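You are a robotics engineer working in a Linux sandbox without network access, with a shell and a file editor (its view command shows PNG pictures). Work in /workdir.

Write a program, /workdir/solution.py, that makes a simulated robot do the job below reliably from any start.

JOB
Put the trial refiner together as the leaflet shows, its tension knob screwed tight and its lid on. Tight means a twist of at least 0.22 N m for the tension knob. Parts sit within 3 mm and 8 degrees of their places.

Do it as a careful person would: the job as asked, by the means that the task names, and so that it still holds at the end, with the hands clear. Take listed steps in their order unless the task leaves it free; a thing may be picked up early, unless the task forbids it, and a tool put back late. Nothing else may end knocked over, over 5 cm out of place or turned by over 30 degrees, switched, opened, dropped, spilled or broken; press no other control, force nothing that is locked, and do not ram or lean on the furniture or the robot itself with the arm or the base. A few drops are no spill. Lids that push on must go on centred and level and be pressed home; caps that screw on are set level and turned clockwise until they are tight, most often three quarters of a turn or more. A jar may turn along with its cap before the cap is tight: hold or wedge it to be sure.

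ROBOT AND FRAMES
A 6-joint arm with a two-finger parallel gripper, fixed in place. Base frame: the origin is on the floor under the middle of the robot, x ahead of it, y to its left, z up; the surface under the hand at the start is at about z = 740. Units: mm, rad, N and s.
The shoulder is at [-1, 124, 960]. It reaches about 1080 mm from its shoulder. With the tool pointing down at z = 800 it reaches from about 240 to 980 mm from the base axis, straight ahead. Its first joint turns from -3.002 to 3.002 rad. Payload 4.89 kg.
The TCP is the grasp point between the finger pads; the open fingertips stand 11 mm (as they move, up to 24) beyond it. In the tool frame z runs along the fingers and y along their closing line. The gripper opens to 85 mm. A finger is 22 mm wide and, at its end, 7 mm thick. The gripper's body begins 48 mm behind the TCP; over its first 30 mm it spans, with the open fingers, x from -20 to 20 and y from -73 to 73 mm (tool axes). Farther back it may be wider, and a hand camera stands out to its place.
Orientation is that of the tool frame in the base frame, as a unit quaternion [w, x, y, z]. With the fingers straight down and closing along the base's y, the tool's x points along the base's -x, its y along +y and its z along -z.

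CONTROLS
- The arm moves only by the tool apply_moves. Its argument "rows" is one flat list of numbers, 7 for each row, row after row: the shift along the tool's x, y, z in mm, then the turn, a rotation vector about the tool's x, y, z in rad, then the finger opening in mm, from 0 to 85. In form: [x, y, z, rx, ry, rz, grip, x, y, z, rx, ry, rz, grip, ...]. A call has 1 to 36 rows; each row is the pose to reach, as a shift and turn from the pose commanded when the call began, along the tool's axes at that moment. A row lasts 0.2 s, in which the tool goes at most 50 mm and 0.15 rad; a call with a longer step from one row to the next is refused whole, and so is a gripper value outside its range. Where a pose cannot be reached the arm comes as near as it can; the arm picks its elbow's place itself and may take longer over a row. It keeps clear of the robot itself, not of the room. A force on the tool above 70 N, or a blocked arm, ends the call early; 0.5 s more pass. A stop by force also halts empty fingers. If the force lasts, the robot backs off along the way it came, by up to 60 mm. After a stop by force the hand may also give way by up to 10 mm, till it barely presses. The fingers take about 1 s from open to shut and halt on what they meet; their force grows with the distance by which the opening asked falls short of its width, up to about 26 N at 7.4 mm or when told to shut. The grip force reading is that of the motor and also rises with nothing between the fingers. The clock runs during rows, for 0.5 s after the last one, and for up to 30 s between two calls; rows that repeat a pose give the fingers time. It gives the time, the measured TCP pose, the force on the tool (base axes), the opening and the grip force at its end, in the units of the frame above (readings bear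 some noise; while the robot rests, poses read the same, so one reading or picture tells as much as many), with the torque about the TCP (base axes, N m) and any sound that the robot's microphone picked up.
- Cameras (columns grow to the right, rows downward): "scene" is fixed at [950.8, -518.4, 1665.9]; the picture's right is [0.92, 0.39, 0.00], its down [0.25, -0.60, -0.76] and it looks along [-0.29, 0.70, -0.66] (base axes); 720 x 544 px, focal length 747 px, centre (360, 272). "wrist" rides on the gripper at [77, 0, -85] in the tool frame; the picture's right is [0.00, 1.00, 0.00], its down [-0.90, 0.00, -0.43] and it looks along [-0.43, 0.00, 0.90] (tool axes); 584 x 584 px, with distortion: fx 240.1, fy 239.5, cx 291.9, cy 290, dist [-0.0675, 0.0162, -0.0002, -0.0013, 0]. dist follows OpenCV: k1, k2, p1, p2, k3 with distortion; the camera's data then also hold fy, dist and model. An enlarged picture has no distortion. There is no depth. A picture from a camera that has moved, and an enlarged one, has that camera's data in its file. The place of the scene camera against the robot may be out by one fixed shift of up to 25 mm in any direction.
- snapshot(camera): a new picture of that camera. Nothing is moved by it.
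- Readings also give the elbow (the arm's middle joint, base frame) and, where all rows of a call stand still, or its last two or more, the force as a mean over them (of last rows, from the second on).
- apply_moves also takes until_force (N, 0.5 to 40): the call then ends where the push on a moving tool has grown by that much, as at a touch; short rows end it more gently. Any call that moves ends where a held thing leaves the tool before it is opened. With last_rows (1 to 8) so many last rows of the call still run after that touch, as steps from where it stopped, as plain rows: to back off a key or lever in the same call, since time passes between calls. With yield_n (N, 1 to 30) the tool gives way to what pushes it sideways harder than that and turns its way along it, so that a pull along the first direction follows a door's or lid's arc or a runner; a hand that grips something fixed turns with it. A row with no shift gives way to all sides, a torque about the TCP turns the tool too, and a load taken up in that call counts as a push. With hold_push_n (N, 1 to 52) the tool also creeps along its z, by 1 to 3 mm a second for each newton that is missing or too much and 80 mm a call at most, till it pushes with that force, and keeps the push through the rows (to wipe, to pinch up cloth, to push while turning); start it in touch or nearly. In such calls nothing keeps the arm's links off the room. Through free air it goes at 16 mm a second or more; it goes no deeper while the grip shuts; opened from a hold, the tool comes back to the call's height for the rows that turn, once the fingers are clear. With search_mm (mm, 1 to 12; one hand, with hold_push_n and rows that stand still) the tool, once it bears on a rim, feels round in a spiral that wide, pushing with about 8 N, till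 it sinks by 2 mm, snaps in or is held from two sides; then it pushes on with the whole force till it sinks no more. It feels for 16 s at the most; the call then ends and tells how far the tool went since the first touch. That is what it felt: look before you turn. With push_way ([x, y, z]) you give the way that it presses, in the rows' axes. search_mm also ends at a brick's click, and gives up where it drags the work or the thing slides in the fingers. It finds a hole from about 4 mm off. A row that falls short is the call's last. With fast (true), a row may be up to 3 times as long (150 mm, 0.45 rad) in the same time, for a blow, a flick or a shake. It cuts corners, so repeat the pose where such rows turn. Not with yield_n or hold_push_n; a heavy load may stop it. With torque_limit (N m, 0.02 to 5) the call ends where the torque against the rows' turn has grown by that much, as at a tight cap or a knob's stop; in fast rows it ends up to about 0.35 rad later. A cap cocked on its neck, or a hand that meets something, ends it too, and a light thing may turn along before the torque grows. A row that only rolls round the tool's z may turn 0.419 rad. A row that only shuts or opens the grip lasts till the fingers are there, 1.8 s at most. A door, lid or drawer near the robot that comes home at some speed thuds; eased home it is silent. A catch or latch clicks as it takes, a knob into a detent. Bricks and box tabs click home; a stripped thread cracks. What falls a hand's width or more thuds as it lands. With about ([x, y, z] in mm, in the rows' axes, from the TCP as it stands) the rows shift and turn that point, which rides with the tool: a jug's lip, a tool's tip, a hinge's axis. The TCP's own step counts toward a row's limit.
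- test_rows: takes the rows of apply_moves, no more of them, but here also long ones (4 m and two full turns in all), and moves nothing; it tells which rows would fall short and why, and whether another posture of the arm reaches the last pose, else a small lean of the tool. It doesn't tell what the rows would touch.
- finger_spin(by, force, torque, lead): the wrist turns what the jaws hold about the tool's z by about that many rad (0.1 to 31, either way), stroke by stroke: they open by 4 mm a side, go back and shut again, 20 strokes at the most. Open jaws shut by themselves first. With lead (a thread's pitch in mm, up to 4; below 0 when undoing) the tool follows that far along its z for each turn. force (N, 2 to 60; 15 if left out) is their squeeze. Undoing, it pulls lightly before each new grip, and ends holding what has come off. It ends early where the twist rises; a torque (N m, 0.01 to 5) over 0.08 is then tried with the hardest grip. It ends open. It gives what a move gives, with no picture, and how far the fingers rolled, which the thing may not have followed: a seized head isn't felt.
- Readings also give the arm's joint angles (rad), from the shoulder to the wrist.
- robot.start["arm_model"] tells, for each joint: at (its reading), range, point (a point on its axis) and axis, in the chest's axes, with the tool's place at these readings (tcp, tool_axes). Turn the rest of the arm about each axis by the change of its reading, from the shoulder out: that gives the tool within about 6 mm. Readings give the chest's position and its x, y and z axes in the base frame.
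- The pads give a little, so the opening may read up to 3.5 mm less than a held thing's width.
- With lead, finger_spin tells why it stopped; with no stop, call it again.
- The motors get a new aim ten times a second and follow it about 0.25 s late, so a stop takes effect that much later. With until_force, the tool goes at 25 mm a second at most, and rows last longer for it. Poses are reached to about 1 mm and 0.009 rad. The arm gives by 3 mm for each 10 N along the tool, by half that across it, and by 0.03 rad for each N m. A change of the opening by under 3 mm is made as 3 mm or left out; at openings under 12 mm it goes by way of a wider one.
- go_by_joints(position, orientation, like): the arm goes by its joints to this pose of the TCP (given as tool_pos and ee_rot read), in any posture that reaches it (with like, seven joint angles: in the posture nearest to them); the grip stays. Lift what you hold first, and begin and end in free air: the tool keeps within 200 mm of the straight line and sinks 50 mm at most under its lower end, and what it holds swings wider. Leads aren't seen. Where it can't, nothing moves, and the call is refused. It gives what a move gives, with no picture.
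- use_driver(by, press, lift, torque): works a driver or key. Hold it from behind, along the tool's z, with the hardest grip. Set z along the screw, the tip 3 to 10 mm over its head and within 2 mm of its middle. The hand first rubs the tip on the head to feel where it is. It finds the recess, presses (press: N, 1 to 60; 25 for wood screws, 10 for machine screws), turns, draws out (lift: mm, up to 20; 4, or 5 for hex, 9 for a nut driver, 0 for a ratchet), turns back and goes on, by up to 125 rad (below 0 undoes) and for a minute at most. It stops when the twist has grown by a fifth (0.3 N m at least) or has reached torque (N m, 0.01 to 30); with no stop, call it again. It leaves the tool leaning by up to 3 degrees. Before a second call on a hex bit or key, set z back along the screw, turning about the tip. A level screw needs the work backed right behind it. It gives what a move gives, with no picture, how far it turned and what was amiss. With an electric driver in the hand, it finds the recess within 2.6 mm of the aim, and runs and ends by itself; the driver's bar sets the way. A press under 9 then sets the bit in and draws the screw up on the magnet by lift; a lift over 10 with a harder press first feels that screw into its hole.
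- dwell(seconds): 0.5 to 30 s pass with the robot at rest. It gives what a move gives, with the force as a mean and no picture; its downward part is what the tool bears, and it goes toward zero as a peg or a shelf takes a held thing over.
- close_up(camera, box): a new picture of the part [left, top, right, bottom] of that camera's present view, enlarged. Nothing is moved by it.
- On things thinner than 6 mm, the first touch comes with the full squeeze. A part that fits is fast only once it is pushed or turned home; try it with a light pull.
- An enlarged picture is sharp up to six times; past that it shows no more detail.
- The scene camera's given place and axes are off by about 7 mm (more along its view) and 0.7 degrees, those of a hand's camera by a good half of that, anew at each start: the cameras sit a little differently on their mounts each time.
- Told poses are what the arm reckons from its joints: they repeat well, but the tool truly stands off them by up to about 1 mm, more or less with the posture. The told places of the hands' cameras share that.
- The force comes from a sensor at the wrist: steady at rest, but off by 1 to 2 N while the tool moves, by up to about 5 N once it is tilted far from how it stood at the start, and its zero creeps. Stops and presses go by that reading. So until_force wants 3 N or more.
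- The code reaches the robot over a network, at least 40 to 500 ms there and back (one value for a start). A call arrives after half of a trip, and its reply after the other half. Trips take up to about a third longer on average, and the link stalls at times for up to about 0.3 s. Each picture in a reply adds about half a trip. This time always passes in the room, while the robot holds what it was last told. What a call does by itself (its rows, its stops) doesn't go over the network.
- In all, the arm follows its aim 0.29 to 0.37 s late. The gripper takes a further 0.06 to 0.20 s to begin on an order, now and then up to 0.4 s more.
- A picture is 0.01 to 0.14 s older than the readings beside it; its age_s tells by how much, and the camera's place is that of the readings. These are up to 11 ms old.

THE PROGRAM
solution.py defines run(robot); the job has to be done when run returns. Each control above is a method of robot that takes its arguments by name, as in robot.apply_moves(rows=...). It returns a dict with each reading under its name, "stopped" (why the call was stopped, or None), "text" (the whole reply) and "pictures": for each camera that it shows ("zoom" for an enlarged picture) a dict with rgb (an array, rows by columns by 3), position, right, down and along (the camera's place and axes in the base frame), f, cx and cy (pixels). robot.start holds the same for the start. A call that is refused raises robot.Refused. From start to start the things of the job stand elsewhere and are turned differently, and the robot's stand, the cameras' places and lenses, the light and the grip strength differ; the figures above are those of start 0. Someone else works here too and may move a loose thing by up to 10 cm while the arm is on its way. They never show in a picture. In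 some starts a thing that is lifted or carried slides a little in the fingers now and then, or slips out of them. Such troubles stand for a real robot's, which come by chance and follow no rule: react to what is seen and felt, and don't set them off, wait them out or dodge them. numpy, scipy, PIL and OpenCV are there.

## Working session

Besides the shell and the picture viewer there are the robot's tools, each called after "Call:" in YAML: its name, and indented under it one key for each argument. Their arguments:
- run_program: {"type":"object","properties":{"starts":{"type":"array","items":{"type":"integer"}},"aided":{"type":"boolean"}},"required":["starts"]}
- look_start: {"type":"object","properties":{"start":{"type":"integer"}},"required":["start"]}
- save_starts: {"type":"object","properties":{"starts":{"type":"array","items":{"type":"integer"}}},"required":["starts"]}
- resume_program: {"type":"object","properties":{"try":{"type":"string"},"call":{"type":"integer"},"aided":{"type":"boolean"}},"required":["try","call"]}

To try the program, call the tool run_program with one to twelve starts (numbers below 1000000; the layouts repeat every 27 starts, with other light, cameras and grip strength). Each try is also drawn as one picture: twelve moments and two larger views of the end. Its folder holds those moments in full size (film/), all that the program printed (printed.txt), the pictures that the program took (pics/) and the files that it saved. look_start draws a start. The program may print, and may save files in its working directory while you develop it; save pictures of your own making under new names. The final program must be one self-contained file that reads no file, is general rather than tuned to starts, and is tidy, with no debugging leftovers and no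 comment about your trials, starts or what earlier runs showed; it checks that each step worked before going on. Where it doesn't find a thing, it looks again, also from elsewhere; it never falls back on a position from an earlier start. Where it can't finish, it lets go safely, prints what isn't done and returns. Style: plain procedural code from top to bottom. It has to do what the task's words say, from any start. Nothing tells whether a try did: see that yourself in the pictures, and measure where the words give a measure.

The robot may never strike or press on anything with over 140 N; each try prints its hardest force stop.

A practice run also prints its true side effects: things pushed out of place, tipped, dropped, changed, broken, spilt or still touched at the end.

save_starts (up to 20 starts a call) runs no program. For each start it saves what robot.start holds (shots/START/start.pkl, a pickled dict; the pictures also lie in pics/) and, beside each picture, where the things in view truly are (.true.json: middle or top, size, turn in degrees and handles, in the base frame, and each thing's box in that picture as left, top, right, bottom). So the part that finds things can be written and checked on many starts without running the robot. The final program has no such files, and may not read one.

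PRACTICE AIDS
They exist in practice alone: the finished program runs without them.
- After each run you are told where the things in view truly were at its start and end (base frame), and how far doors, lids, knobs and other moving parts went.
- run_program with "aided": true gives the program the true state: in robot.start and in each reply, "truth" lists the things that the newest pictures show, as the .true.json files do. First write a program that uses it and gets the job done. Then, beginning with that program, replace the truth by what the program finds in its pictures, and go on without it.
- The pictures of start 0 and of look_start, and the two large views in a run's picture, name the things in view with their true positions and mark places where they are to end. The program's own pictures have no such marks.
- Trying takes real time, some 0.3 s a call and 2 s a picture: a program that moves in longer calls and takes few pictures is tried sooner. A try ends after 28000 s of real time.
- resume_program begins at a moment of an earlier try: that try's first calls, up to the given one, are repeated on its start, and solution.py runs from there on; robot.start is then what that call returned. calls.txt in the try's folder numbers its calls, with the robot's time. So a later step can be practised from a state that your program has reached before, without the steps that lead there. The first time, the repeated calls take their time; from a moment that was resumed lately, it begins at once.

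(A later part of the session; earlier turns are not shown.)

View /workdir/runs/044_start256/film.png

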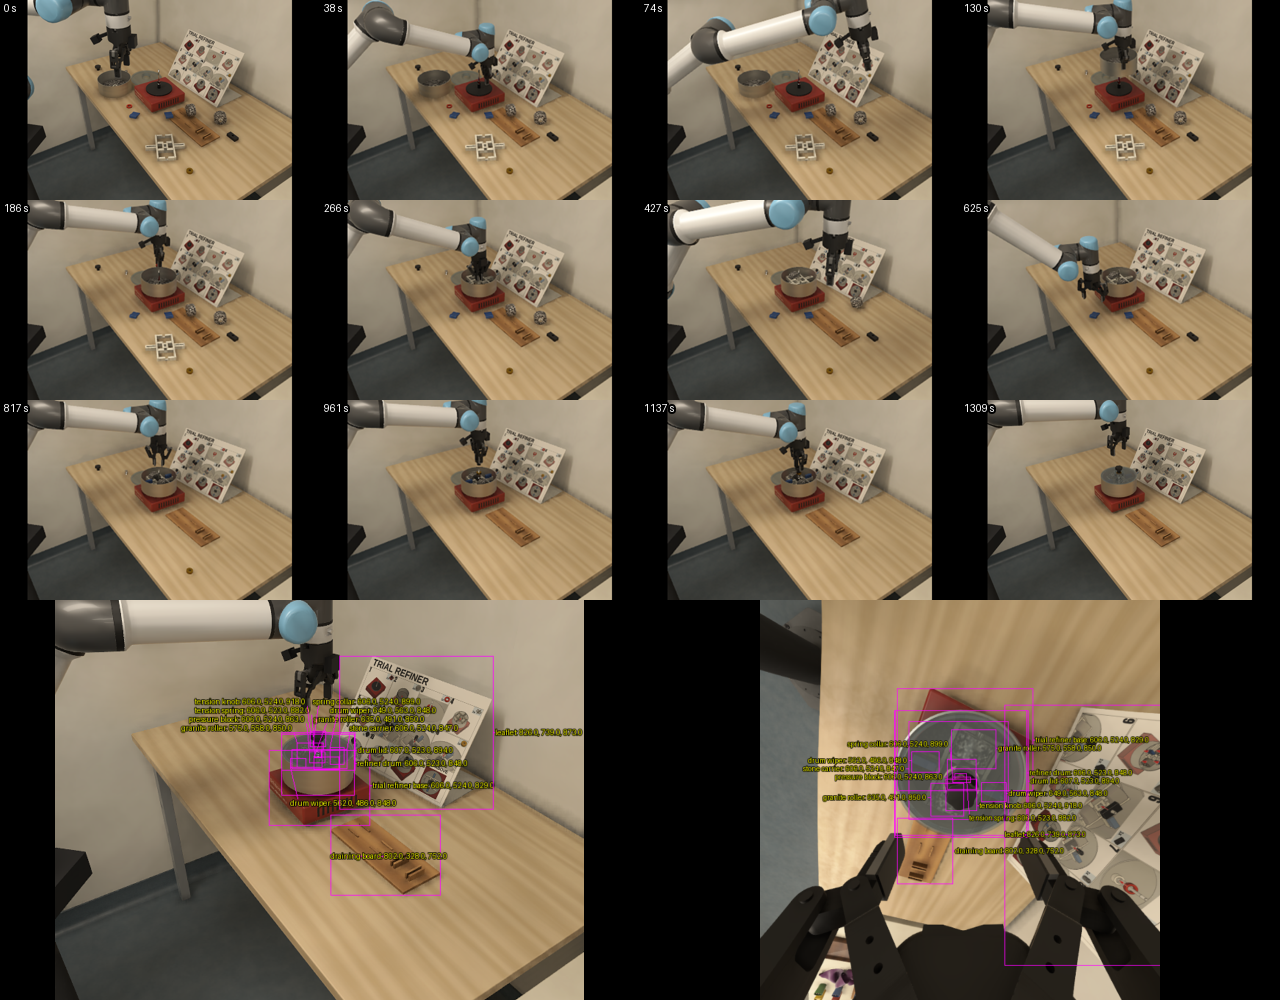

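```bash
cd /workdir; sed -n 480,960p solution.py
```

```text
                 'grey': grey,
                 'clear': grey * ramp(np.abs(light + 0.12), 0.4, 0.25) * ramp(grain, 0.1, 0.05),
                 'steel': grey * np.maximum(ramp(light, -0.2, -0.35), ramp(grain, 0.05, 0.1)),
                 'mottled': grey * ramp(grain, 0.04, 0.08),
                 'paper': plain * ramp(blue, 0.03, 0.08) * ramp(light, -0.3, -0.1)}
        picture['looks'] = {name: (look * free).astype(np.float32) for name, look in looks.items()}
    return picture['looks']


WOOD = np.array([0.15, -0.26])
QUARTER = np.pi / 2

# What each thing looks like, and the ways it can lie: its middle's height, its tilts about its x and its y,
# and after how much of a turn about the vertical it looks the same again.
LOOKS = {
    'base': ('red', [(70, 0, 0, 90)]),
    'board': ('beech', [(4, 0, 0, 360)]),
    'lid': ('clear', [(14, 0, 0, 1)]),
    'drum': ('steel', [(38, 0, 0, 1)]),
    'carrier': ('grey', [(9, 0, 0, 180)]),
    'wiper': ('blue', [(6.2, 0, 81, 360)]),
    'seal': ('red', [(3, 0, 0, 1)]),
    'collar': ('brass', [(4, 0, 0, 1)]),
    'roller': ('mottled', [(30, 0, 90, 180), (26, 0, 19, 360)]),
    'block': ('dark', [(7, 0, 0, 180)]),
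    'knob': ('dark', [(15, 0, 0, 60)]),
    'spring': ('mottled', [(13, 0, 0, 1)]),
}

# Further ways in which a part may lie once it has been disturbed.
TOPPLED = {
    'seal': [(14.3, 0, 90, 180)],
    'carrier': [(71.7, 0, 90, 360)],
    'roller': [(25.7, 0, 0, 1)],
    'block': [(12, 90, 0, 180), (25, 0, 90, 180)],
    'collar': [(12.3, 0, 90, 180)],
    'knob': [(16.5, 0, 90, 360), (13.7, 0, 67, 360), (15, 0, 180, 60)],
    'spring': [(9, 0, 90, 180)],
}


def resting(kind, step):
    """The poses in which a thing can lie on a level top at the origin, step degrees apart."""
    ways = LOOKS[kind][1] + (TOPPLED.get(kind, []) if kind in S['disturbed'] else [])
    return [shift(z=height) @ turn(z=np.radians(yaw)) @ turn(np.radians(x), np.radians(y))
            for height, x, y, period in ways for yaw in range(0, period, step)]


def lids_under(kind):
    """The loose lid's pose, in a list, if a part of this kind may have come to lie on it."""
    return [pose for other, pose in S['loose'] if other == 'lid' != kind and kind in S['disturbed']]


def compare(kind, picture, spot, window, step):
    """Match a thing's silhouette, as it would look lying at spot, with the picture up to window mm from there.

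    Returns for each resting pose a map of scores over the ground, and the width of the maps' cells.
    """
    shape = [tube(93, 0, 37, 38)] if kind == 'drum' else SHAPES[kind]
    cell = np.clip(radius(shape) / 24, 0.7, 6)
    half, wide = int((1.6 * radius(shape) + 8) / cell), int(window / cell)
    eye, poses = picture['pose'][:3, 3] - spot, resting(kind, step)
    level = poses[0][2, 3]
    x, y = np.meshgrid(*2 * [cell * np.arange(-half - wide, half + wide + 1)])
    spots = pixels(picture, spot + np.dstack([x, y, 0 * x + level])).astype(np.float32)
    look, wood = (cv2.remap(materials(picture)[name], spots, None, cv2.INTER_LINEAR) for name in (LOOKS[kind][0], 'wood'))
    for lid in lids_under(kind):
        wood[np.hypot(x + spot[0] - lid[0, 3], y + spot[1] - lid[1, 3]) < 94] = 1

    def ground(points):
        return (eye[:2] + (points - eye)[:, :2] * (level - eye[2]) / np.minimum(points[:, 2:] - eye[2], -1)) / cell + half

    maps = []
    for pose in poses:
        inner = silhouette(shape, lambda p: ground(put(pose, p)), (2 * half + 1,) * 2).astype(np.float32)
        band = (blur(inner, max(2.5, 3 / cell)) > 0.04) * (1 - inner)
        band /= band.sum() + 1
        score = cv2.matchTemplate(look, inner / (inner.sum() + 1) - band, cv2.TM_CCORR)
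        surround = cv2.matchTemplate(wood, band, cv2.TM_CCORR) if spot[2] < S['table'] + 20 else 1
        maps.append(np.float32(score * ramp(surround, 0.1, 0.45)))
    return poses, np.array(maps), cell


def sightings(kind, picture, spot, window, count):
    """The likeliest places of a thing in a picture: a list of (score, poses), the best pose first."""
    _, maps, cell = compare(kind, picture, spot, window, 10 if radius(SHAPES[kind]) > 60 else 30)
    rough, found = maps.max(0), []
    for _ in range(count):
        _, score, _, peak = cv2.minMaxLoc(rough)
        if score < 0.15:
            break
        cv2.circle(rough, peak, int(radius(SHAPES[kind]) / cell), 0, -1)
        place = spot + np.r_[cell * (np.array(peak) - len(rough) // 2), 0]
        poses, maps, _ = compare(kind, picture, place, 6 + 0.2 * radius(SHAPES[kind]), 6)
        peaks = [cv2.minMaxLoc(scores)[1::2] for scores in maps]
        poses = [shift(*place) @ shift(*cell * (np.array(at) - len(maps[0]) // 2)) @ pose for (_, at), pose in zip(peaks, poses)]
        ranked = sorted(zip((score for score, _ in peaks), poses), key=lambda entry: -entry[0])
        best_of_each_way = [pose for k, (_, pose) in enumerate(ranked) if kind in S['disturbed']
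                            and all(abs((pose - other)[2, 3]) + abs((pose - other)[2, 2]) > 0.1 for _, other in ranked[:k])]
        found.append((ranked[0][0], best_of_each_way + [pose for score, pose in ranked if score > 0.9 * ranked[0][0] - 0.01]))
    return sorted(found, key=lambda sighting: -sighting[0])


def settle(kind, poses, pictures, screens):
    """The best fit to the pictures, out of those that begin at clearly different ones of these poses.

    A thing is taken to rest on a level top unless the pictures clearly show it propped up.
    """
    starts, results, reaches = [], [], (6, 4, 2.5, 1.5, 1)
    for pose in poses:
        gaps = [angle(pose[:3, 2], other[:3, 2]) if kind == 'roller' else norm(as_row(inv(other) @ pose)[3:]) for other in starts]
        if len(starts) == 8 or min(gaps, default=1) < 0.3:
            continue
        starts.append(pose)
        level, support = fit(SHAPES[kind], pose, pictures, [4, 4, 0.05, 0.004, 0.004, 0.1], reaches, screens)
        results.append((support + (0.13 if kind == 'wiper' else 0.04), level))
        tilted = abs(pose[2, 2]) < 0.97
        if tilted or kind in S['disturbed']:
            free, support = fit(SHAPES[kind], pose, pictures, [4, 4, 4, 0.15, 0.15, 0.1], reaches, screens)
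            propped = tilted or abs((free - level)[2, 3]) > 3.5 or angle(free[:3, 2], level[:3, 2]) > 0.1
            results.append((support, free if propped else level))
    return max(results, key=lambda result: result[0])


def shown(picture, look, points):
    """How much the picture looks like a material at points; nothing outside it."""
    spots = pixels(picture, points).astype(np.float32)
    return cv2.remap(look, spots, None, cv2.INTER_LINEAR)


def red_patches(picture):
    """The middles of a picture's large red patches, taken to lie at the height of the base, the largest first."""
    _, _, stats, middles = cv2.connectedComponentsWithStats(
        cv2.morphologyEx((materials(picture)['red'] > 0.5).astype(np.uint8), cv2.MORPH_CLOSE, np.ones((7, 7))))
    places = [on_level(picture, middles[k], S['table'] + 50) for k in 1 + np.argsort(-stats[1:, 4]) if stats[k, 4] > 500]
    return [place for place in places if 400 < norm((place - SHOULDER)[:2]) < 1000][:2]


def vent_contrast(pose, pictures):
    """How strongly the stripes of the vents show on the faces across the pose's x."""
    best = 0.0
    for picture in pictures:
        eye = put(inv(pose), picture['pose'][:3, 3])
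        if abs(eye[0]) > 135:
            stripes = np.array([[[100 * np.sign(eye[0]), 7.1 * k, z] for z in range(-48, -27, 3)] for k in range(-9, 10)])
            red = shown(picture, tints(picture)[1][..., 0], put(pose, stripes)).mean(1)
            best = max(best, np.median((red[:-1:2] + red[2::2]) / 2 - red[1::2]))
    return best


def shows_notches(pose, pictures):
    """Whether the upper face of a lying carrier is the one with the notches for the rollers' axles."""
    points = put(pose, [[x * s, y, 7.5] for x in (18.5, 22.5, 67.6) for s in (-1, 1) for y in (-5.9, 5.9)])
    return np.hstack([nearest_edges(picture, points, 0 * points + 3 * pose[:3, 0], 1.5)[2] for picture in pictures]).mean() > 0.5


def leaflet_in(pictures):
    """The leaflet's pose: paper inside the lower part of its border, and table outside."""
    x, y = np.linspace(-200, 200, 24), np.linspace(-155, -30, 8)
    border = np.vstack([np.c_[x, 0 * x - 163], np.c_[0 * y - 210, y], np.c_[0 * y + 210, y]])
    inward = np.repeat([[0, 1], [1, 0], [-1, 0]], [24, 8, 8], 0)
    standing = shift(z=133) @ turn(z=-QUARTER) @ turn(x=np.radians(54))
    best = shift(*S['base'][:2, 3], S['table']) @ turn(z=heading(S['base'][:, 3])) @ shift(x=330)
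    for step, count, swing in ((16, 16, 0.07), (5, 5, 0.02), (2, 4, 0.007)):
        steps = np.arange(-count, count + 1)
        moves = np.array([[a, b, 0] for a in step * steps for b in step * steps])
        scores = []
        for yaw in swing * steps[np.abs(steps) < 9]:
            score = 0
            for side in (1, -1):
                probes = put(turn(z=yaw) @ standing, np.c_[border + side * (step + 1) * inward, 0 * border[:, 0]])
                score += side * sum(shown(picture, blur(materials(picture)['paper'] - materials(picture)['wood'], step / 4),
                                          put(best, moves[:, None] + probes)).mean(1) for picture in pictures)
            scores.append((score.max(), best @ shift(*moves[score.argmax()]) @ turn(z=yaw)))
        score, best = max(scores, key=lambda entry: entry[0])
    return score, best @ standing


# ---------------------------------------------------------------- choosing grips

# Ways to take each part: the point between the pads, the closing line's turn from the part's y, the width there,
# how far the fingertips reach past the point, and the tool's leans about the closing line, the best ones first.
GRIPS = {
    'drum': [((0, 91.9, 0), 0, 4, (14,), (0,))],
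    'seal': [((0, 0, 0), 0, 30, (2, 0.5), (0, 12, 24, 36))],
    'carrier': [((0, 0, 5.5), 0, 24, (3.5,), (0, 10)), ((-35, 0, 0), 0, 78, (0, -3), (35, 45, 135, 145))],
    'roller': [((0, 0, 0), 0, 60, (3,), (90, 105, 120, 135, 160, 180))],
    'wiper': [((0, 0, 20), 0, 37, (4, 2, 0, -2), (36, 45, 55, 66, 81, 96, 111, 126))],
    'block': [((0, 0, 0), 0, 24, (4, 1), (0, 15, 30, 45)), ((0, 0, 0), 90, 50, (4, 1, -2), (0, 15, 33, 45))],
    'spring': [((0, 0, 4), 0, 17, (5,), (0, 15, 30, 45))],
    'collar': [((0, 0, 0), 0, 26, (2.5, 0.5), (0, 12, 24, 36))],
    'knob': [((0, 0, 7), 90, 33, (5,), (0, 15, 30, 45)), ((0, 0, 7), 0, 36, (5,), (35, 45, 55)),
             ((0, 0, -9), 0, 18, (3,), (125, 135, 145))],
    'lid': [((0, 0, 7), 0, 54, (7, 4), (0, 12, 24, 36))],
}

# For each part: its middle's height over the platter when seated, the height over that at which it first
# meets the rest, and the greatest one from which it may be let go to slide home.
SEATS = {
    'drum': (38, 112, 2), 'seal': (25, 90, 23), 'carrier': (37, 84, 2), 'roller': (40, 72, 12), 'wiper': (38, 40, 26),
    'block': (53, 66, 4), 'spring': (73, 52, 4), 'collar': (90, 26, 4), 'knob': (116, 10, 0), 'lid': (84, 51, 0),
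}


@lru_cache
def symmetries(kind):
    """The turns that leave a part looking the same."""
    step = {'roller': 10, 'knob': 60, 'carrier': 180, 'wiper': 180, 'block': 180}.get(kind, 15)
    spins = [turn(z=np.radians(spin)) for spin in range(0, 360, step)]
    return spins + [turn(x=np.pi) @ spin for spin in spins if kind in ('seal', 'roller', 'block', 'spring', 'collar')]


def grips(kind):
    """A list of (cost, tool pose in the part's frame, width), the cheapest first."""
    found = []
    for rank, (pinch, yaw, width, depths, leans) in enumerate(GRIPS[kind]):
        for lean in leans:
            for side in (0, 5, -5, 8, -8) if lean else (0,):
                for shallow, depth in enumerate(depths):
                    pose = (shift(*pinch) @ turn(z=np.radians(yaw)) @ turn(y=-np.radians(lean)) @ DOWN
                            @ shift(side, 0, depth - fingertip(width)))
                    cost = rank + (lean - leans[0]) / 12 + side ** 2 / 60 + shallow
                    for tool in (pose, pose @ turn(z=np.pi)):
                        hides_blade = kind == 'wiper' and lean < 70 and tool[2, 0] > 0
                        found.append((cost + 2 * hides_blade, tool, width))
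    return sorted(found, key=lambda grip: grip[0])


def surroundings(but=None):
    """All known things as (shape, pose), but for the one at the given pose."""
    things = [('base', S['base'])] + S['fixtures'] + S['fitted'] + S['loose']
    return [(SHAPES[kind], pose) for kind, pose in things if pose is not but]


def room_for(tool, opening, things):
    """The hand's and the wrist's least distance from the things; none if a fingertip would touch the table."""
    hand = hand_shape(opening)
    if put(tool, outline(hand))[:, 2].min() < S['table'] + 0.8:
        return 0.0
    return min(clearance(hand, tool, things), wrist_clearance(tool, things))


def cheapest(tools, openings, lift, things, limit):
    """The cheapest of these tool poses that is clear of the things and in reach, also lifted, as (cost, pose)."""
    best = limit, None
    tools = [tool for tool in tools if tool[2, 2] < -0.5
             and all(reachable(pose) for pose in (tool, shift(z=lift) @ tool, tool @ shift(z=-40)))]
    costs = [0.25 * roll_of(tool) ** 2 + 6 * abs(tool[2, 1])
             + 4 * sum(norm(as_row(inv(failed) @ tool) / [20, 20, 20, 0.4, 0.4, 0.4]) < 1 for failed in S['failed'])
             for tool in tools]
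    for k in np.argsort(costs):
        if costs[k] >= best[0]:
            break
        room = min(room_for(tools[k], opening, things) for opening in openings)
        if room > 0.8:
            room = min(room, room_for(tools[k] @ shift(z=-25), openings[0], things))
            cost = costs[k] + 0.6 * max(0, 6 - room)
            best = (cost, tools[k]) if room > 0.8 and cost < best[0] else best
    return best


def plan(kind, pose, goals, entry, drop, askew=(0,)):
    """The best grip for bringing a part from its pose to one of the goals, or None.

    With askew the pads may meet the part at these slants, which the squeeze takes out.
    """
    things, best, limit = surroundings(pose), None, 30
    for cost, grip, width in grips(kind):
        if cost >= limit:
            break
        if kind == 'knob' and entry == SEATS[kind][1] and grip[2, 2] > -0.999:
            continue
        openings = min(85, width + {'drum': 20, 'knob': 15}.get(kind, 10)), width
        tips = shift(z=fingertip(width))
        tools = [pose @ same @ grip @ tips @ turn(x=slant) @ inv(tips) for same in symmetries(kind) for slant in askew]
        first, take = cheapest(tools, openings, 20, things, limit - cost)
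        if take is None:
            continue
        tools = [shift(z=drop) @ goal @ same @ grip for goal in goals for same in symmetries(kind)]
        second, give = cheapest(tools, (width + 6, width), entry - drop + 10, things, limit - cost - first)
        if give is not None:
            limit = cost + first + second
            best = dict(kind=kind, take=take, opening=openings[0], width=width, held=inv(grip), cost=limit,
                        goal=shift(z=-drop) @ give @ inv(grip))
    return best


def plan_move(kind, pose, seat):
    """A plan to seat a part or, where no grip serves, to lay it on a free spot from where one does.

    A part that had to be put back is laid on a free spot too, where it lies level and is measured best.
    One that is upside down is first laid on its side.
    """
    direct = plan(kind, pose, [seat], *SEATS[kind][1:])
    if direct and not S['put_back']:
        return dict(direct, seats=True)
    things = surroundings(pose)
    need = [tube(max(45, radius(SHAPES[kind]) - 15), 0, 1, 40)]
    spots = [spot for spot in S['spots'] if clearance(need, shift(*spot), things) > 20]
    places = [shift(*spot) @ turn(z=heading(SHOULDER - spot) + yaw) for yaw in np.radians([0, 40, -40, 80, -80]) for spot in spots]
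    usual, *others = resting(kind, 360)
    goals = list(islice((place @ usual for place in places if plan(kind, place @ usual, [seat], *SEATS[kind][1:])), 4))
    relay = plan(kind, pose, goals, 20, 1) or plan(kind, pose, goals, 20, 1, (0.13, -0.13))
    if others and not relay:
        halfway = islice((place @ others[0] for place in places if plan(kind, place @ others[0], goals, 20, 1)), 4)
        relay = plan(kind, pose, list(halfway), 20, 1)
    return dict(relay or direct, seats=not relay) if relay or direct else None


def plan_drag(kind, pose, seat):
    """A tool pose with the shut fingertips on a part's top, and a level move after which a grip serves; or None."""
    things, points = surroundings(), put(pose, outline(SHAPES[kind]))
    top = points[points[:, 2] > points[:, 2].max() - 1.5].mean(0)
    ways = [turn(z=way) for way in np.arange(16) * np.pi / 8]
    tools = [shift(*top) @ way @ turn(y=lean) @ DOWN @ shift(-11 * np.sign(lean), 0, -fingertip(0))
             for way in ways for lean in (0, 0.25, -0.25, 0.5, -0.5)]

    def merit(move):
        end = top + move
        room = min(distance(shape, put(inv(place), end + [0, 0, 30])) for shape, place in things)
        return min(room, 90) - 0.2 * min(norm(end - spot) for spot in [SHOULDER] + S['spots'])

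    def has_way(move):
        return all(clearance(SHAPES[kind], shift(*share * move + [0, 0, 2]) @ pose, things) > 0 for share in (0.25, 0.5, 0.75, 1))

    moves = sorted(filter(has_way, [length * way[:3, 0] for length in (30, 70) for way in ways]), key=merit, reverse=True)
    for move in moves[:6]:
        clear = [tool for tool in tools if all(room_for(shift(*share * move) @ tool, 0, things) > 3 for share in (1, 0.5))]
        tool = cheapest(clear, (0,), 40, things, 30)[1]
        if tool is not None and reachable(shift(*move) @ tool) and plan_move(kind, shift(*move) @ pose, seat):
            return tool, move
    return None


# ---------------------------------------------------------------- going about and looking

def has_slipped():
    return S['held'] is not None and S['width'] < max(1.3, S['held']['width'] - 4.5)


def go(goal, **options):
    """Move through free air; anything that ends the move early is trouble."""
    stopped = move(goal, **options)
    if has_slipped():
        raise Trouble('it has slipped out of the fingers')
    if stopped:
        raise Trouble(stopped)


def sag():
    """How much lower than expected the held part may hang if it slides in the fingers."""
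    return 45 if S['held']['kind'] == 'drum' else 10


def is_free(tool, things, floor):
    """Whether the hand and what it holds keep well clear of the things, and floor mm over the table."""
    bodies = [(hand_shape(round(S['width'])), tool)]
    if S['held']:
        bodies.append((SHAPES[S['held']['kind']], shift(z=-sag()) @ tool @ S['held']['held']))
    return wrist_clearance(tool, things) > 10 and all(
        put(pose, outline(shape))[:, 2].min() > S['table'] + floor and clearance(shape, pose, things) > 11
        for shape, pose in bodies)


def travel(goal):
    """Go up, across at the lowest free height, and down to a pose."""
    start, things = S['aim'], surroundings()
    way = norm((goal - start)[:2, 3])
    swing = abs(roll_of(goal) - roll_of(start)) + angle(start[:3, 2], goal[:3, 2])
    shares = np.linspace(0, 1, int(way / 18 + swing / 0.18) + 2)
    shares = shares[np.argsort(np.arange(len(shares)) * 0.618 % 1)]
    for height in np.arange(min(start[2, 3], goal[2, 3]), S['table'] + 450, 15):
        up, over = (within_reach(shift(z=max(0, height - pose[2, 3])) @ pose) for pose in (start, goal))
        if all(is_free(between(up, over, share), things, 70 if way > 80 else 25) for share in shares):
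            break
    for pose in (up, over):
        if norm(pose - S['aim']) > 0.01 and norm(pose - goal) > 0.01:
            go(pose, pace=30 if S['held'] else 45)
    go(goal, pace=25 if S['held'] else 35, rest=2)


def look(point, span):
    """An enlarged picture, from where the hand camera is, of what lies within span mm of a point."""
    lens = S['robot'].start['pictures']['wrist']
    x, y, z = put(inv(S['tool'] @ CAMERA), point)
    scale = lens['f'] / z * (1 + lens['dist'][0] * min(1.5, (x * x + y * y) / z ** 2))
    half = np.clip(scale * span, 49, 200)
    u, v = np.clip([lens['cx'] + scale * x, lens['cy'] + scale * y], half, 583 - half)
    reply = S['robot'].close_up(camera='wrist', box=[int(u - half), int(v - half), int(u + half), int(v + half)])
    picture = adopt(reply['pictures']['zoom'])
    tool = picture['pose'] @ inv(CAMERA)
    S['offset'] = S['offset'] + 0.3 * (tool - S['tool'])[:3, 3]
    S['tool'] = tool
    return dict(picture, pose=picture['pose'] @ S['mount'], wood=S['wood'], hand=[(hand_shape(S['width'])[5:], tool)])


def view(point, height, roll, span):
    """Point the open hand at a point, from about this far and as steeply as the arm can, and look at it."""
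    things = surroundings()
    for back in range(height, 520, 25):
        along = DOWN[:3, 2]
        for _ in range(60):
            along = unit(along - 0.03 * way_into_reach(point - back * along, along))
        tool = within_reach(rolled(point - back * along, along, roll))
        if is_free(tool, things, 40):
            travel(tool)
            if S['grip'] < 85:
                set_grip(85)
            return look(point, span)
    raise Trouble('a place cannot be looked at')


def close_views(kind, pose):
    size = radius(SHAPES[kind])
    return [view(pose[:3, 3], 130 if size > 60 else 100, roll, size + 25) for roll in (-1.0, 1.0)]


def near(point, but=None):
    """The things that may hide something at a point."""
    return [(shape, pose) for shape, pose in surroundings(but) if distance(shape, put(inv(pose), point)) < 110]


def ground(point, kind=None):
    """The point under this one on the table or, if it is there, the board, the drum's floor or a lid that may bear a part."""
    if S['fitted'] and norm((point - S['base'][:3, 3])[:2]) < 91:
        return np.r_[point[:2], S['base'][2, 3] + 10]
    on_board = any((np.abs(put(inv(pose), point)[:2]) < [135, 55]).all() for other, pose in S['fixtures'] if other == 'board')
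    on_lid = any(norm((point - lid[:3, 3])[:2]) < 94 for lid in lids_under(kind))
    return np.r_[point[:2], S['table'] + (9.5 if on_lid else 8 * on_board)]


# ---------------------------------------------------------------- finding the base and the parts

def sight_base():
    """A rough pose of the base, seen from over the red patches that the cameras show."""
    home = S['aim']
    for swing in (0, 0.5, -0.5):
        go(shift(*SHOULDER) @ turn(z=swing) @ shift(*-SHOULDER) @ shift(z=max(0, S['table'] + 350 - home[2, 3])) @ home)
        scene = dict(adopt(S['robot'].snapshot(camera='scene')['pictures']['scene']), wood=WOOD)
        for patch in red_patches(scene) or red_patches(look(put(S['tool'], [0, 0, 300]), 500)):
            picture = view(patch, 340, 0, 260)
            picture['wood'] = S['wood'] = wood_near(picture, ground(patch))
            for score, poses in sightings('base', picture, ground(patch), 150, 1):
                if score > 0.3:
                    return poses[0], picture
    raise Trouble('the base was not found')


def feel_platter():
    """The platter's height, as the fingertips feel it beside the spindle."""
    tool = rolled(S['base'][:3, 3], DOWN[:3, 2], 0) @ shift(-45, 0, -fingertip(0))
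    set_grip(0)
    travel(shift(z=12) @ tool)
    move(shift(z=-5) @ tool, pace=1.5, until_force=4)
    push(5, 12)
    level = S['tool'][2, 3] - fingertip(0) + 0.2
    go(shift(z=130) @ tool, pace=20)
    return level


def measure_base():
    """Measure the base from all round and by touch, which also tells how the hand camera sits on its mount."""
    S['base'], first = sight_base()
    centre = S['base'][:3, 3]
    front = heading(S['base'][:, 0])
    front += QUARTER * np.round((heading(centre - SHOULDER) - front) / QUARTER)
    pictures = [first]
    for way, lean, height in ((-2.1, 0, 190), (-QUARTER, 0.45, 230), (0, 0.5, 230), (0, 0, 170), (QUARTER, 0.45, 230), (2.1, 0, 190)):
        travel(within_reach(shift(*centre) @ turn(z=front + way) @ turn(y=-lean) @ DOWN @ shift(z=-height)))
        pictures.append(look(centre, 165))
    S['base'], support = fit(SHAPES['base'], S['base'], pictures, [20, 20, 3, 0.003, 0.003, 0.1],
                             (12, 8, 5, 3, 2, 1, 1), calibrate=True)
    if support < 0.4:
        raise Trouble('the base could not be measured')
    base = fit(SHAPES['base'], shift(z=feel_platter() - S['base'][2, 3]) @ S['base'], pictures,
               [5, 5, 0.001, 0.003, 0.003, 0.02], (3, 2, 1, 1), calibrate=True)[0]
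    base = shift(*base[:3, 3]) @ turn(z=heading(base[:, 0]))
    S['base'] = max(base, base @ turn(z=QUARTER), key=lambda pose: vent_contrast(pose, pictures))
    S['table'] = base[2, 3] - 70
```

```bash
cd /workdir; sed -n 960,1425p solution.py
```

```text
def is_taken(kind, pose, but=None):
    """Whether a sighting falls on something that is known to be another thing."""
    for other, place in [('base', S['base'])] + S['fixtures'] + S['loose']:
        point = put(inv(place), pose[:3, 3])
        if other == 'base':
            taken = distance(SHAPES['base'], point) < 0
        elif other == 'leaflet':
            taken = abs(point[0]) < 210 and point[1] > -163 and -200 < point[2] < 0
        elif other == 'board' or (kind, other) == ('collar', 'wiper') or place is but:
            taken = False
        else:
            taken = norm((place - pose)[:2, 3]) < (30 if other == 'lid' and lids_under(kind) else 0.75 * radius(SHAPES[other]))
        if taken:
            return True
    return False


def survey(roll=0.0):
    """Look over the table round the base, and note where the leaflet, the board and the loose parts are."""
    frame = shift(*S['base'][:2, 3], S['table']) @ turn(z=heading(S['base'][:, 3]))
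    places = [(-120, y) for y in (-450, -150, 150, 450)] + [(170, y) for y in (450, 150, -150, -450)]
    pictures = [view(put(frame, [x, y, 0]), 400, roll, 270) for x, y in places]
    middles = [on_level(picture, np.array(picture['rgb'].shape[:2]) / 2, S['table']) for picture in pictures]
    if not S['fixtures']:
        S['fixtures'] = [('leaflet', leaflet_in(pictures[4:])[1])]
    S['loose'] = [(kind, pose) for kind, pose in S['loose'] if is_over_refiner(pose)]
    for kind in list(LOOKS)[1:]:
        known = [other for other, _ in S['fitted'] + S['fixtures'] + S['loose']]
        wanted = (ORDER + ['board']).count(kind) - known.count(kind)
        found = [(score - 0.15 * sum(other == kind and norm((place - poses[0])[:2, 3]) < 15 for other, place in S['doubts']), poses[0])
                 for picture, middle in zip(pictures, middles) if wanted
                 for score, poses in sightings(kind, picture, middle, 330, 3)]
        for score, pose in sorted(found, key=lambda sighting: -sighting[0]):
            if wanted and score > 0.35 and not is_taken(kind, pose):
                wanted -= 1
                if kind == 'board':
                    S['fixtures'].append((kind, measure_board(pose)))
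                else:
                    S['loose'].append((kind, pose))


def measure_board(pose):
    picture = view(pose[:3, 3], 300, 0, 230)
    for _, poses in sightings('board', picture, ground(pose[:3, 3]), 120, 1):
        pose = settle('board', poses, [picture], ())[1]
    return pose


def crossing(first, a, second, b):
    """The point on one picture's ray through a that comes nearest to another picture's ray through b."""
    rays = np.c_[a - first['pose'][:3, 3], second['pose'][:3, 3] - b]
    length = np.linalg.lstsq(rays, (second['pose'] - first['pose'])[:3, 3], rcond=None)[0][0]
    return first['pose'][:3, 3] + length * rays[:, 0]


def refresh_neighbours(picture, but):
    """Bring the small things round a part up to date from a picture of it."""
    for k, (kind, pose) in enumerate(S['loose']):
        if pose is not but and radius(SHAPES[kind]) < 60 and norm((pose - but)[:2, 3]) < 110:
            for score, poses in sightings(kind, picture, ground(pose[:3, 3], kind), 20, 1):
                if score > 0.5:
                    S['loose'][k] = kind, settle(kind, poses, [picture], ())[1]


def measure(kind, guess):
    """Find a part near its last known pose, from two sides. Returns its pose, the pictures and the fit's support."""
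    size = radius(SHAPES[kind])
    for roll, other in ((0, 2.1), (-2.1, 0), (2.1, -2.1)):
        first = view(guess[:3, 3], 240 if size > 60 else 170, roll, 190 if size > 60 else 130)
        spot = ground(guess[:3, 3], kind)
        seen = [(score, poses) for score, poses in sightings(kind, first, spot, 115, 3)
                if score > 0.3 and not is_taken(kind, poses[0], guess)]
        if not seen:
            continue
        score, poses = max(seen, key=lambda sighting: sighting[0] - norm((sighting[1][0] - guess)[:2, 3]) / 600)
        ray = (poses[0] - first['pose'])[:3, 3]
        poses = [shift(*ray * (ground(poses[0][:3, 3], kind) - spot)[2] / ray[2]) @ pose for pose in poses]
        place = poses[0][:3, 3]
        refresh_neighbours(first, guess)
        second = view(place, 130 if size > 60 else 100, other, size + 35)
        raised = []
        for _, again in sightings(kind, second, ground(place, kind), 20, 1) if kind in ('wiper', 'roller') else ():
            middle = crossing(first, place, second, again[0][:3, 3])
            raised = [shift(*middle - pose[:3, 3]) @ pose for pose in again] if norm(middle - place) < 25 else []
        support, pose = max((settle(kind, starts, [first, second], near(place, guess)) for starts in (poses, raised) if starts),
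                            key=lambda result: result[0])
        if kind == 'carrier' and pose[2, 2] > 0.7 and not shows_notches(pose, [first, second]):
            pose = pose @ turn(y=np.pi)
        if score + support > 1.0:
            return pose, [first, second], support
    return None


def measure_on_refiner(kind, guess, least=0.5):
    """Like measure, for a part that should be at a pose on the refiner or higher; least is the support needed."""
    pictures, screens = close_views(kind, guess), near(guess[:3, 3], guess)
    pose, support = max((fit(SHAPES[kind], shift(z=up) @ guess @ turn(z=yaw), pictures, [2, 2, 3, 0.05, 0.05, 0.04], (3, 2, 1), screens)
                         for up in (0, 6, 12, 18) for yaw in ((0, 0.35, 0.7) if kind == 'knob' else (0,))),
                        key=lambda result: result[1] - 0.01 * abs((result[0] - guess)[2, 3]))
    return (pose, pictures, support) if support > least else None


def is_over_refiner(pose):
    return (np.abs((inv(S['base']) @ pose)[:2, 3]) < 100).all()


def forget(pose):
    S['loose'] = [thing for thing in S['loose'] if thing[1] is not pose]


def find(kind):
    """Measure a loose part of a kind, the one handled last first; look the table over again if it is not where it was."""
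    for roll in (None, 0.0, 1.2, -1.2):
        if roll is not None:
            survey(roll)
        for guess in [pose for other, pose in S['loose'] if other == kind][-1:]:
            raised = is_over_refiner(guess) and guess[2, 3] > S['base'][2, 3] + 18
            found = measure_on_refiner(kind, guess) if raised else measure(kind, guess)
            forget(guess)
            if found:
                S['loose'].append((kind, found[0]))
                return found
            S['doubts'].append((kind, guess))
    return None


# ---------------------------------------------------------------- handling a part

def grasp(job, pose, pictures, support):
    """Take hold of a part as planned, after a last look whether it is still there.

    A part that the last look misses twice in the same place is only hidden from it.
    """
    kind, shape = job['kind'], SHAPES[job['kind']]
    set_grip(job['opening'])
    travel(job['take'] @ shift(z=-70 if kind == 'drum' else -40))
    last, screens = look(pose[:3, 3], radius(shape) + 20), near(pose[:3, 3], pose)
    seen, still = fit(shape, pose, [last], [3, 3, 0.3, 0.004, 0.004, 0.05], (3, 2, 1), screens)
    aside = norm(np.cross((seen - pose)[:3, 3], unit((pose - last['pose'])[:3, 3])))
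    if still > 0.5 * support and aside < 2.5:
        pictures = pictures + [last]
    elif norm((pose - S['missed'])[:3, 3]) > 3:
        S['missed'] = pose
        raise Trouble('it is not where it was measured')
    better = fit(shape, pose, pictures, [1, 1, 0.05, 0.004, 0.004, 0.02], (1.5, 1), screens)[0]
    take = better @ inv(pose) @ job['take']
    S['failed'].append(take)
    if move(take, pace=5, rest=1, until_force=5) and norm((S['tool'] - take)[:3, 3]) > 2.5:
        raise Trouble('the fingers met something on the way to it')
    set_grip(job['width'] - 6 if kind == 'seal' else 0)
    if not -3.5 < S['width'] - job['width'] < 1.7:
        raise Trouble(f"it is not in the fingers, which read {S['width']} mm")
    S['failed'].pop()
    forget(pose)
    held = shift(*put(inv(S['tool']), take[:3, 3]) * [1, 0, 1]) @ job['held']
    S['held'], S['put_back'] = dict(kind=kind, width=job['width'], held=held, taken_at=take), False
    if kind in ('drum', 'carrier'):
        S['spots'].append(ground(pose[:3, 3]))


def regauge(margin):
    """Look whether the held part has slid or turned in the fingers, and note its new place if that fits better by margin."""
    kind, held = S['held']['kind'], S['held']['held']
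    pictures = [look((S['tool'] @ held)[:3, 3], radius(SHAPES[kind]) + 15)]
    tool, axes = S['tool'], S['tool'][:3, :3]
    firm, support = fit(SHAPES[kind], tool @ held, pictures, [0.7, 0.5, 0.7, 0.01, 0.02, 0.01], (1.5, 1, 0.7), axes=axes)
    if kind == 'drum':
        held, spread, tips = inv(tool) @ firm, [3, 3, 5, 0.05, 0.05, 0.02], [turn(x=tip) for tip in (0, 0.07, -0.07)]
    else:
        spread, tips = [2, 0.3, 5, 0.02, 0.2, 0.02], [turn(y=tip) for tip in (0, 0.25, -0.25)]
    slid, better = max((fit(SHAPES[kind], shift(z=-down) @ tool @ tip @ held, pictures, spread, (8, 5, 3, 2, 1, 0.7), axes=axes)
                        for down in (0, 6) for tip in tips), key=lambda result: result[1])
    if max(support, better) < 0.33 or kind == 'wiper' and better > support + 0.3:
        raise Trouble('it has turned in the fingers')
    S['held']['held'] = inv(tool) @ slid if better > support + margin and kind != 'wiper' else held


def follow_carrier(pictures):
    """Measure the carrier anew, which has some play on the spindle. Returns the move that it has made."""
    k = [kind for kind, _ in S['fitted']].index('carrier')
    carrier = S['fitted'][k][1]
    screens = near(carrier[:3, 3], carrier)
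    if S['held']:
        screens.append((SHAPES[S['held']['kind']], S['tool'] @ S['held']['held']))
    seen, support = max((fit(SHAPES['carrier'], carrier @ turn(z=yaw), pictures, [0.4, 0.4, 0.3, 0.02, 0.01, 0.05],
                             (3, 2, 1, 0.7), screens, carrier[:3, :3]) for yaw in (0, 0.05, -0.05)), key=lambda result: result[1])
    if support > 0.4:
        S['fitted'][k] = 'carrier', shift(*seen[:2, 3], carrier[2, 3]) @ turn(z=heading(seen[:, 0]))
    return S['fitted'][k][1] @ inv(carrier)


def height_over(goal):
    return (S['tool'] @ S['held']['held'] - goal)[2, 3]


def push(force, rows=8, way=np.zeros(3), **options):
    """Press straight down, standing still or going a level way."""
    poses = [shift(*way * (k + 1) / rows) @ S['aim'] for k in range(rows)]
    return send(poses, hold_push_n=force, push_way=[float(v) for v in -S['aim'][2, :3]], **options)


def lower(seat):
    """Bring the held part over its seat and feel it down, to where it is home or may be let go."""
    kind = S['held']['kind']
    entry, drop = SEATS[kind][1:]
    for margin in (0.2, 0.02, 0.02):
        hover = entry + 6 + sag()
        travel(shift(z=hover) @ seat @ inv(S['held']['held']))
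        regauge(margin)
        if kind in ('roller', 'wiper', 'block'):
            seat = follow_carrier([look(seat[:3, 3], 85)]) @ seat
        tool, things = seat @ inv(S['held']['held']), surroundings()
        if tool[2, 2] > -0.4 or room_for(shift(z=entry + 5) @ tool, S['held']['width'], things) <= 0:
            raise Trouble('it has turned in the fingers')
        lowest = next((h for h in range(0, drop, 2) if room_for(shift(z=h) @ tool, S['held']['width'] + 6, things) > 1.2), drop)
        enough = {'wiper': drop + 1.5, 'roller': max(lowest, 6) + 3, 'knob': 2.2, 'lid': 2.2}.get(kind, drop + 5)
        go(shift(z=entry + 5) @ tool, pace=5, rest=1)
        move(shift(z=lowest if lowest > 4 else -2) @ tool, pace=2.5, until_force=4)
        for _ in range(0 if kind in ('roller', 'wiper') else 3):
            if height_over(seat) > enough and not has_slipped():
                push(6, search_mm=3)
        if has_slipped():
            raise Trouble('it has slipped out of the fingers')
        if height_over(seat) < enough:
            return
        go(shift(z=hover - height_over(seat)) @ S['aim'], pace=8)
    raise Trouble('it does not go down into its place')


def let_go(lift):
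    opening = max(16, S['held']['width'] + 6)
    S['held'] = None
    set_grip(opening)
    go(within_reach(shift(z=lift) @ S['aim']), pace=10)


def put_down(tool):
    """Feel the held part down towards a tool pose, until something bears it."""
    travel(shift(z=15 + sag()) @ tool)
    move(shift(z=-2) @ tool, pace=2.5, until_force=12 if S['held']['kind'] == 'drum' else 4)


def recover():
    """Get the hand empty and clear, putting back what it holds. Returns whether a part was left on the refiner."""
    held = S['held']
    set_grip(S['grip'])
    if held and S['width'] > S['grip'] + 1.3:
        held['width'], S['put_back'] = S['width'], True
        try:
            put_down(held['taken_at'])
        except Trouble:
            if not has_slipped():
                move(shift(z=S['table'] - S['aim'][2, 3]) @ S['aim'], pace=8, until_force=4)
    left = S['tool'] @ held['held'] if held else None
    S['held'] = None
    set_grip(S['width'] + 10)
    move(within_reach(S['aim'] @ shift(z=-70)), pace=10)
    if held and not is_over_refiner(left):
        S['loose'].append((held['kind'], shift(*ground(left[:3, 3], held['kind']))))
    return bool(held) and is_over_refiner(left)


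# ---------------------------------------------------------------- putting the refiner together

ORDER = ['drum', 'seal', 'carrier', 'roller', 'roller', 'wiper', 'wiper', 'block', 'spring', 'collar', 'knob', 'lid']
TIGHT = 0.31        # N m: the 0.22 asked for, with a margin for what rubs under the knob
FIRM = 0.42         # N m: the twist aimed at, since squaring the carrier eases the knob a little
THREAD = 1.25       # mm for each turn of the knob


def fitted(kind):
    return [pose for other, pose in S['fitted'] if other == kind]


def seat_of(kind):
    """Where the next part of a kind belongs."""
    frame = S['base']
    if kind in ('roller', 'wiper', 'block'):
        frame = fitted('carrier')[0] @ shift(z=-SEATS['carrier'][0])
    side = -1 if fitted(kind) else 1
    return (frame @ shift(45 * side * (kind == 'roller'), 59.3 * side * (kind == 'wiper'), SEATS[kind][0])
            @ turn(y=QUARTER * (kind == 'roller')))


def handiest(tools):
    """Of these tool poses and their half turns, the one that needs the least roll of the wrist."""
    tools = [tool @ half for tool in tools for half in (np.eye(4), turn(z=np.pi))]
    return min(tools, key=lambda tool: abs(roll_of(tool)) - 10 * reachable(tool))


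def press(kind):
    """Press a part down into its seat, with a finger on each side of its middle."""
    seat = seat_of(kind)
    top = put(seat, outline(SHAPES[kind]))[:, 2].max()
    tool = handiest([shift(*seat[:2, 3], top + fingertip(13)) @ turn(z=heading(seat[:, 1]) - QUARTER) @ DOWN])
    above = shift(z=S['base'][2, 3] + 122 - top) @ tool
    set_grip(13)
    travel(above)
    move(shift(z=-1) @ tool, pace=5, until_force=5)
    for force in (18, 35) if kind == 'carrier' else (10,):
        push(force, 10)
        if (S['tool'] - tool)[2, 3] < 1.5:
            break
    go(above, pace=12)


def spin(turns):
    """Turn the knob stroke by stroke. Returns why that stopped early, or None."""
    reply = read(S['robot'].finger_spin(by=2 * np.pi * turns, force=15, torque=0.28, lead=float(np.sign(turns) * THREAD)))
    S['aim'], S['grip'] = S['tool'], float(S['width'])
    return reply['stopped']


def twist_home():
    """Turn the knob on in small steps with the hardest grip. Returns the most twist that it bore, as a mean of four steps."""
    go(S['aim'] @ turn(z=-np.pi / 3 * np.ceil(max(0, roll_of(S['aim'])) * 3 / np.pi)), rest=3)
    idle, twists, borne = S['reply']['torque'][2], [], 0.0
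    set_grip(0)
    while borne < FIRM and len(twists) < 36:
        send([S['aim'] @ turn(z=0.05)] * 2)
        twists.append(S['reply']['torque'][2] - idle)
        borne = max(borne, sum(twists[-4:]) / 4)
    set_grip(48)
    return borne


def tighten():
    """Screw down the knob that the fingers hold on the spindle; one that jammed high is turned back first."""
    S['held'] = None
    if S['twist'] > TIGHT:
        spin(-1.5)
        set_grip(0)
    S['twist'] = 0.0
    push(8)
    for _ in range(6):
        if spin(2):
            S['twist'] = twist_home()
        if S['twist'] > TIGHT:
            break
    go(shift(z=40) @ S['aim'], pace=10)


def square_carrier():
    """The knob drags the carrier round within its play; push it back by a rail until it is square with the base."""
    square = S['base'] @ shift(z=SEATS['carrier'][0])
    side, further = 0, 2.5
    for _ in range(8):
        follow_carrier(close_views('carrier', square))
        askew = heading((inv(square) @ fitted('carrier')[0])[:, 0])
        if abs(askew) < 0.015:
            return
        side, further = np.sign(askew), np.clip(further + 58 * askew * side, 0, 5)
        tool = handiest([square @ same @ shift(47 * side, 46, 4 + fingertip(0)) @ DOWN for same in symmetries('carrier')])
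        outward = square[:3, 1] * np.sign(square[:3, 1] @ (tool - square)[:3, 3])
        beside = shift(*outward * (58 * abs(askew) + 2.5)) @ tool
        set_grip(0)
        travel(shift(z=50) @ beside)
        if not move(beside, pace=4, rest=1, until_force=4):
            move(shift(*-outward * further) @ tool, pace=1.5, rest=2, until_force=15)
            go(beside, pace=3)
        go(shift(z=50) @ beside, pace=10)
    print('The carrier may stand a little askew.')


def drag(kind, pose):
    """Draw a part that the fingers cannot get round into the open, with their tips on its top."""
    forget(pose)
    job = plan_drag(kind, pose, seat_of(kind))
    if not job:
        S['loose'].insert(0, (kind, pose))
        raise Trouble('there is no way to take it')
    tool, way = job
    S['loose'].append((kind, shift(*way) @ pose))
    S['disturbed'].add(kind)
    set_grip(0)
    travel(shift(z=20) @ tool)
    if move(shift(z=-20) @ tool, pace=2.5, until_force=4):
        push(5, 24, way)
    go(within_reach(shift(z=40) @ S['aim']), pace=10)


def bring(kind, pose, pictures, support):
    """Take a part to its seat or, if no grip serves for that, to a better spot. Returns whether it went to its seat."""
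    job = plan_move(kind, pose, seat_of(kind))
    if not job:
        drag(kind, pose)
        return False
    grasp(job, pose, pictures, support)
    if kind != 'knob' or norm((pose - S['base'])[:2, 3]) > 4:
        go(within_reach(shift(z=25) @ S['aim']), pace=5)
        if not job['seats']:
            put_down(job['goal'] @ inv(S['held']['held']))
            let_go(30)
            S['loose'].append((kind, job['goal']))
            return False
        lower(job['goal'])
    if kind == 'knob':
        tighten()
        return True
    if kind == 'lid':
        push(15)
    let_go(SEATS[kind][1])
    if kind == 'carrier':
        press(kind)
    return True


def is_seated(kind, least):
    """Look whether a part sits in its seat, pressing it down if it stands high; note it as fitted or as loose."""
    seat = shift(z=-8 * (kind == 'knob')) @ seat_of(kind)
    for pressed in (kind in ('drum', 'seal', 'knob', 'lid'), True):
        found = measure_on_refiner(kind, seat, least)
        if not found:
            if kind == 'seal':
                S['loose'].append((kind, shift(*ground(seat[:3, 3]))))
            return False
        pose = found[0]
        centred = norm((pose - seat)[:2, 3]) < 4
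        down = (pose - seat)[2, 3] < {'seal': 8, 'lid': 2}.get(kind, 4.5) and angle(pose[:3, 2], seat[:3, 2]) < 0.14
        if centred and down and (kind != 'knob' or S['twist'] > TIGHT):
            S['fitted'].append((kind, seat))
            return True
        if pressed or not centred:
            break
        press(kind)
    S['loose'].append((kind, pose))
    return False


def fit_part(kind):
    """Get a part into its seat, in several goes if need be."""
    for attempt in range(12):
        try:
            if attempt % 3 == 2:
                survey()
            found = find(kind)
            if not found:
                break
            if bring(kind, *found) and is_seated(kind, 0.35):
                return
        except (Trouble, S['robot'].Refused) as trouble:
            print(f'The {kind}: {trouble}.')
            S['disturbed'].add(kind)
            if recover() and is_seated(kind, 0.6):
                return
    raise Trouble(f'the {kind} could not be found or fitted')


def run(robot):
    S.update(robot=robot, grip=85.0, held=None, table=740.0, wood=WOOD, mount=np.eye(4), base=shift(z=-1000), twist=0.0,
             missed=np.eye(4), put_back=False, fixtures=[], fitted=[], loose=[], spots=[], doubts=[], failed=[], disturbed=set())
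    S['aim'] = adopt(robot.start['pictures']['wrist'])['pose'] @ inv(CAMERA)
    S['offset'] = S['aim'][:3, 3] - robot.start['tool_pos']
    read(robot.start)
    try:
        measure_base()
        survey()
        for kind in ORDER:
            fit_part(kind)
            if kind == 'knob':
                square_carrier()
        print(f"The refiner is put together; its knob bore a twist of {S['twist']:.2f} N m.")
    except (Trouble, robot.Refused) as trouble:
        print(f"Not done: {', '.join(ORDER[len(S['fitted']):])}; {trouble}.")
        recover()
```

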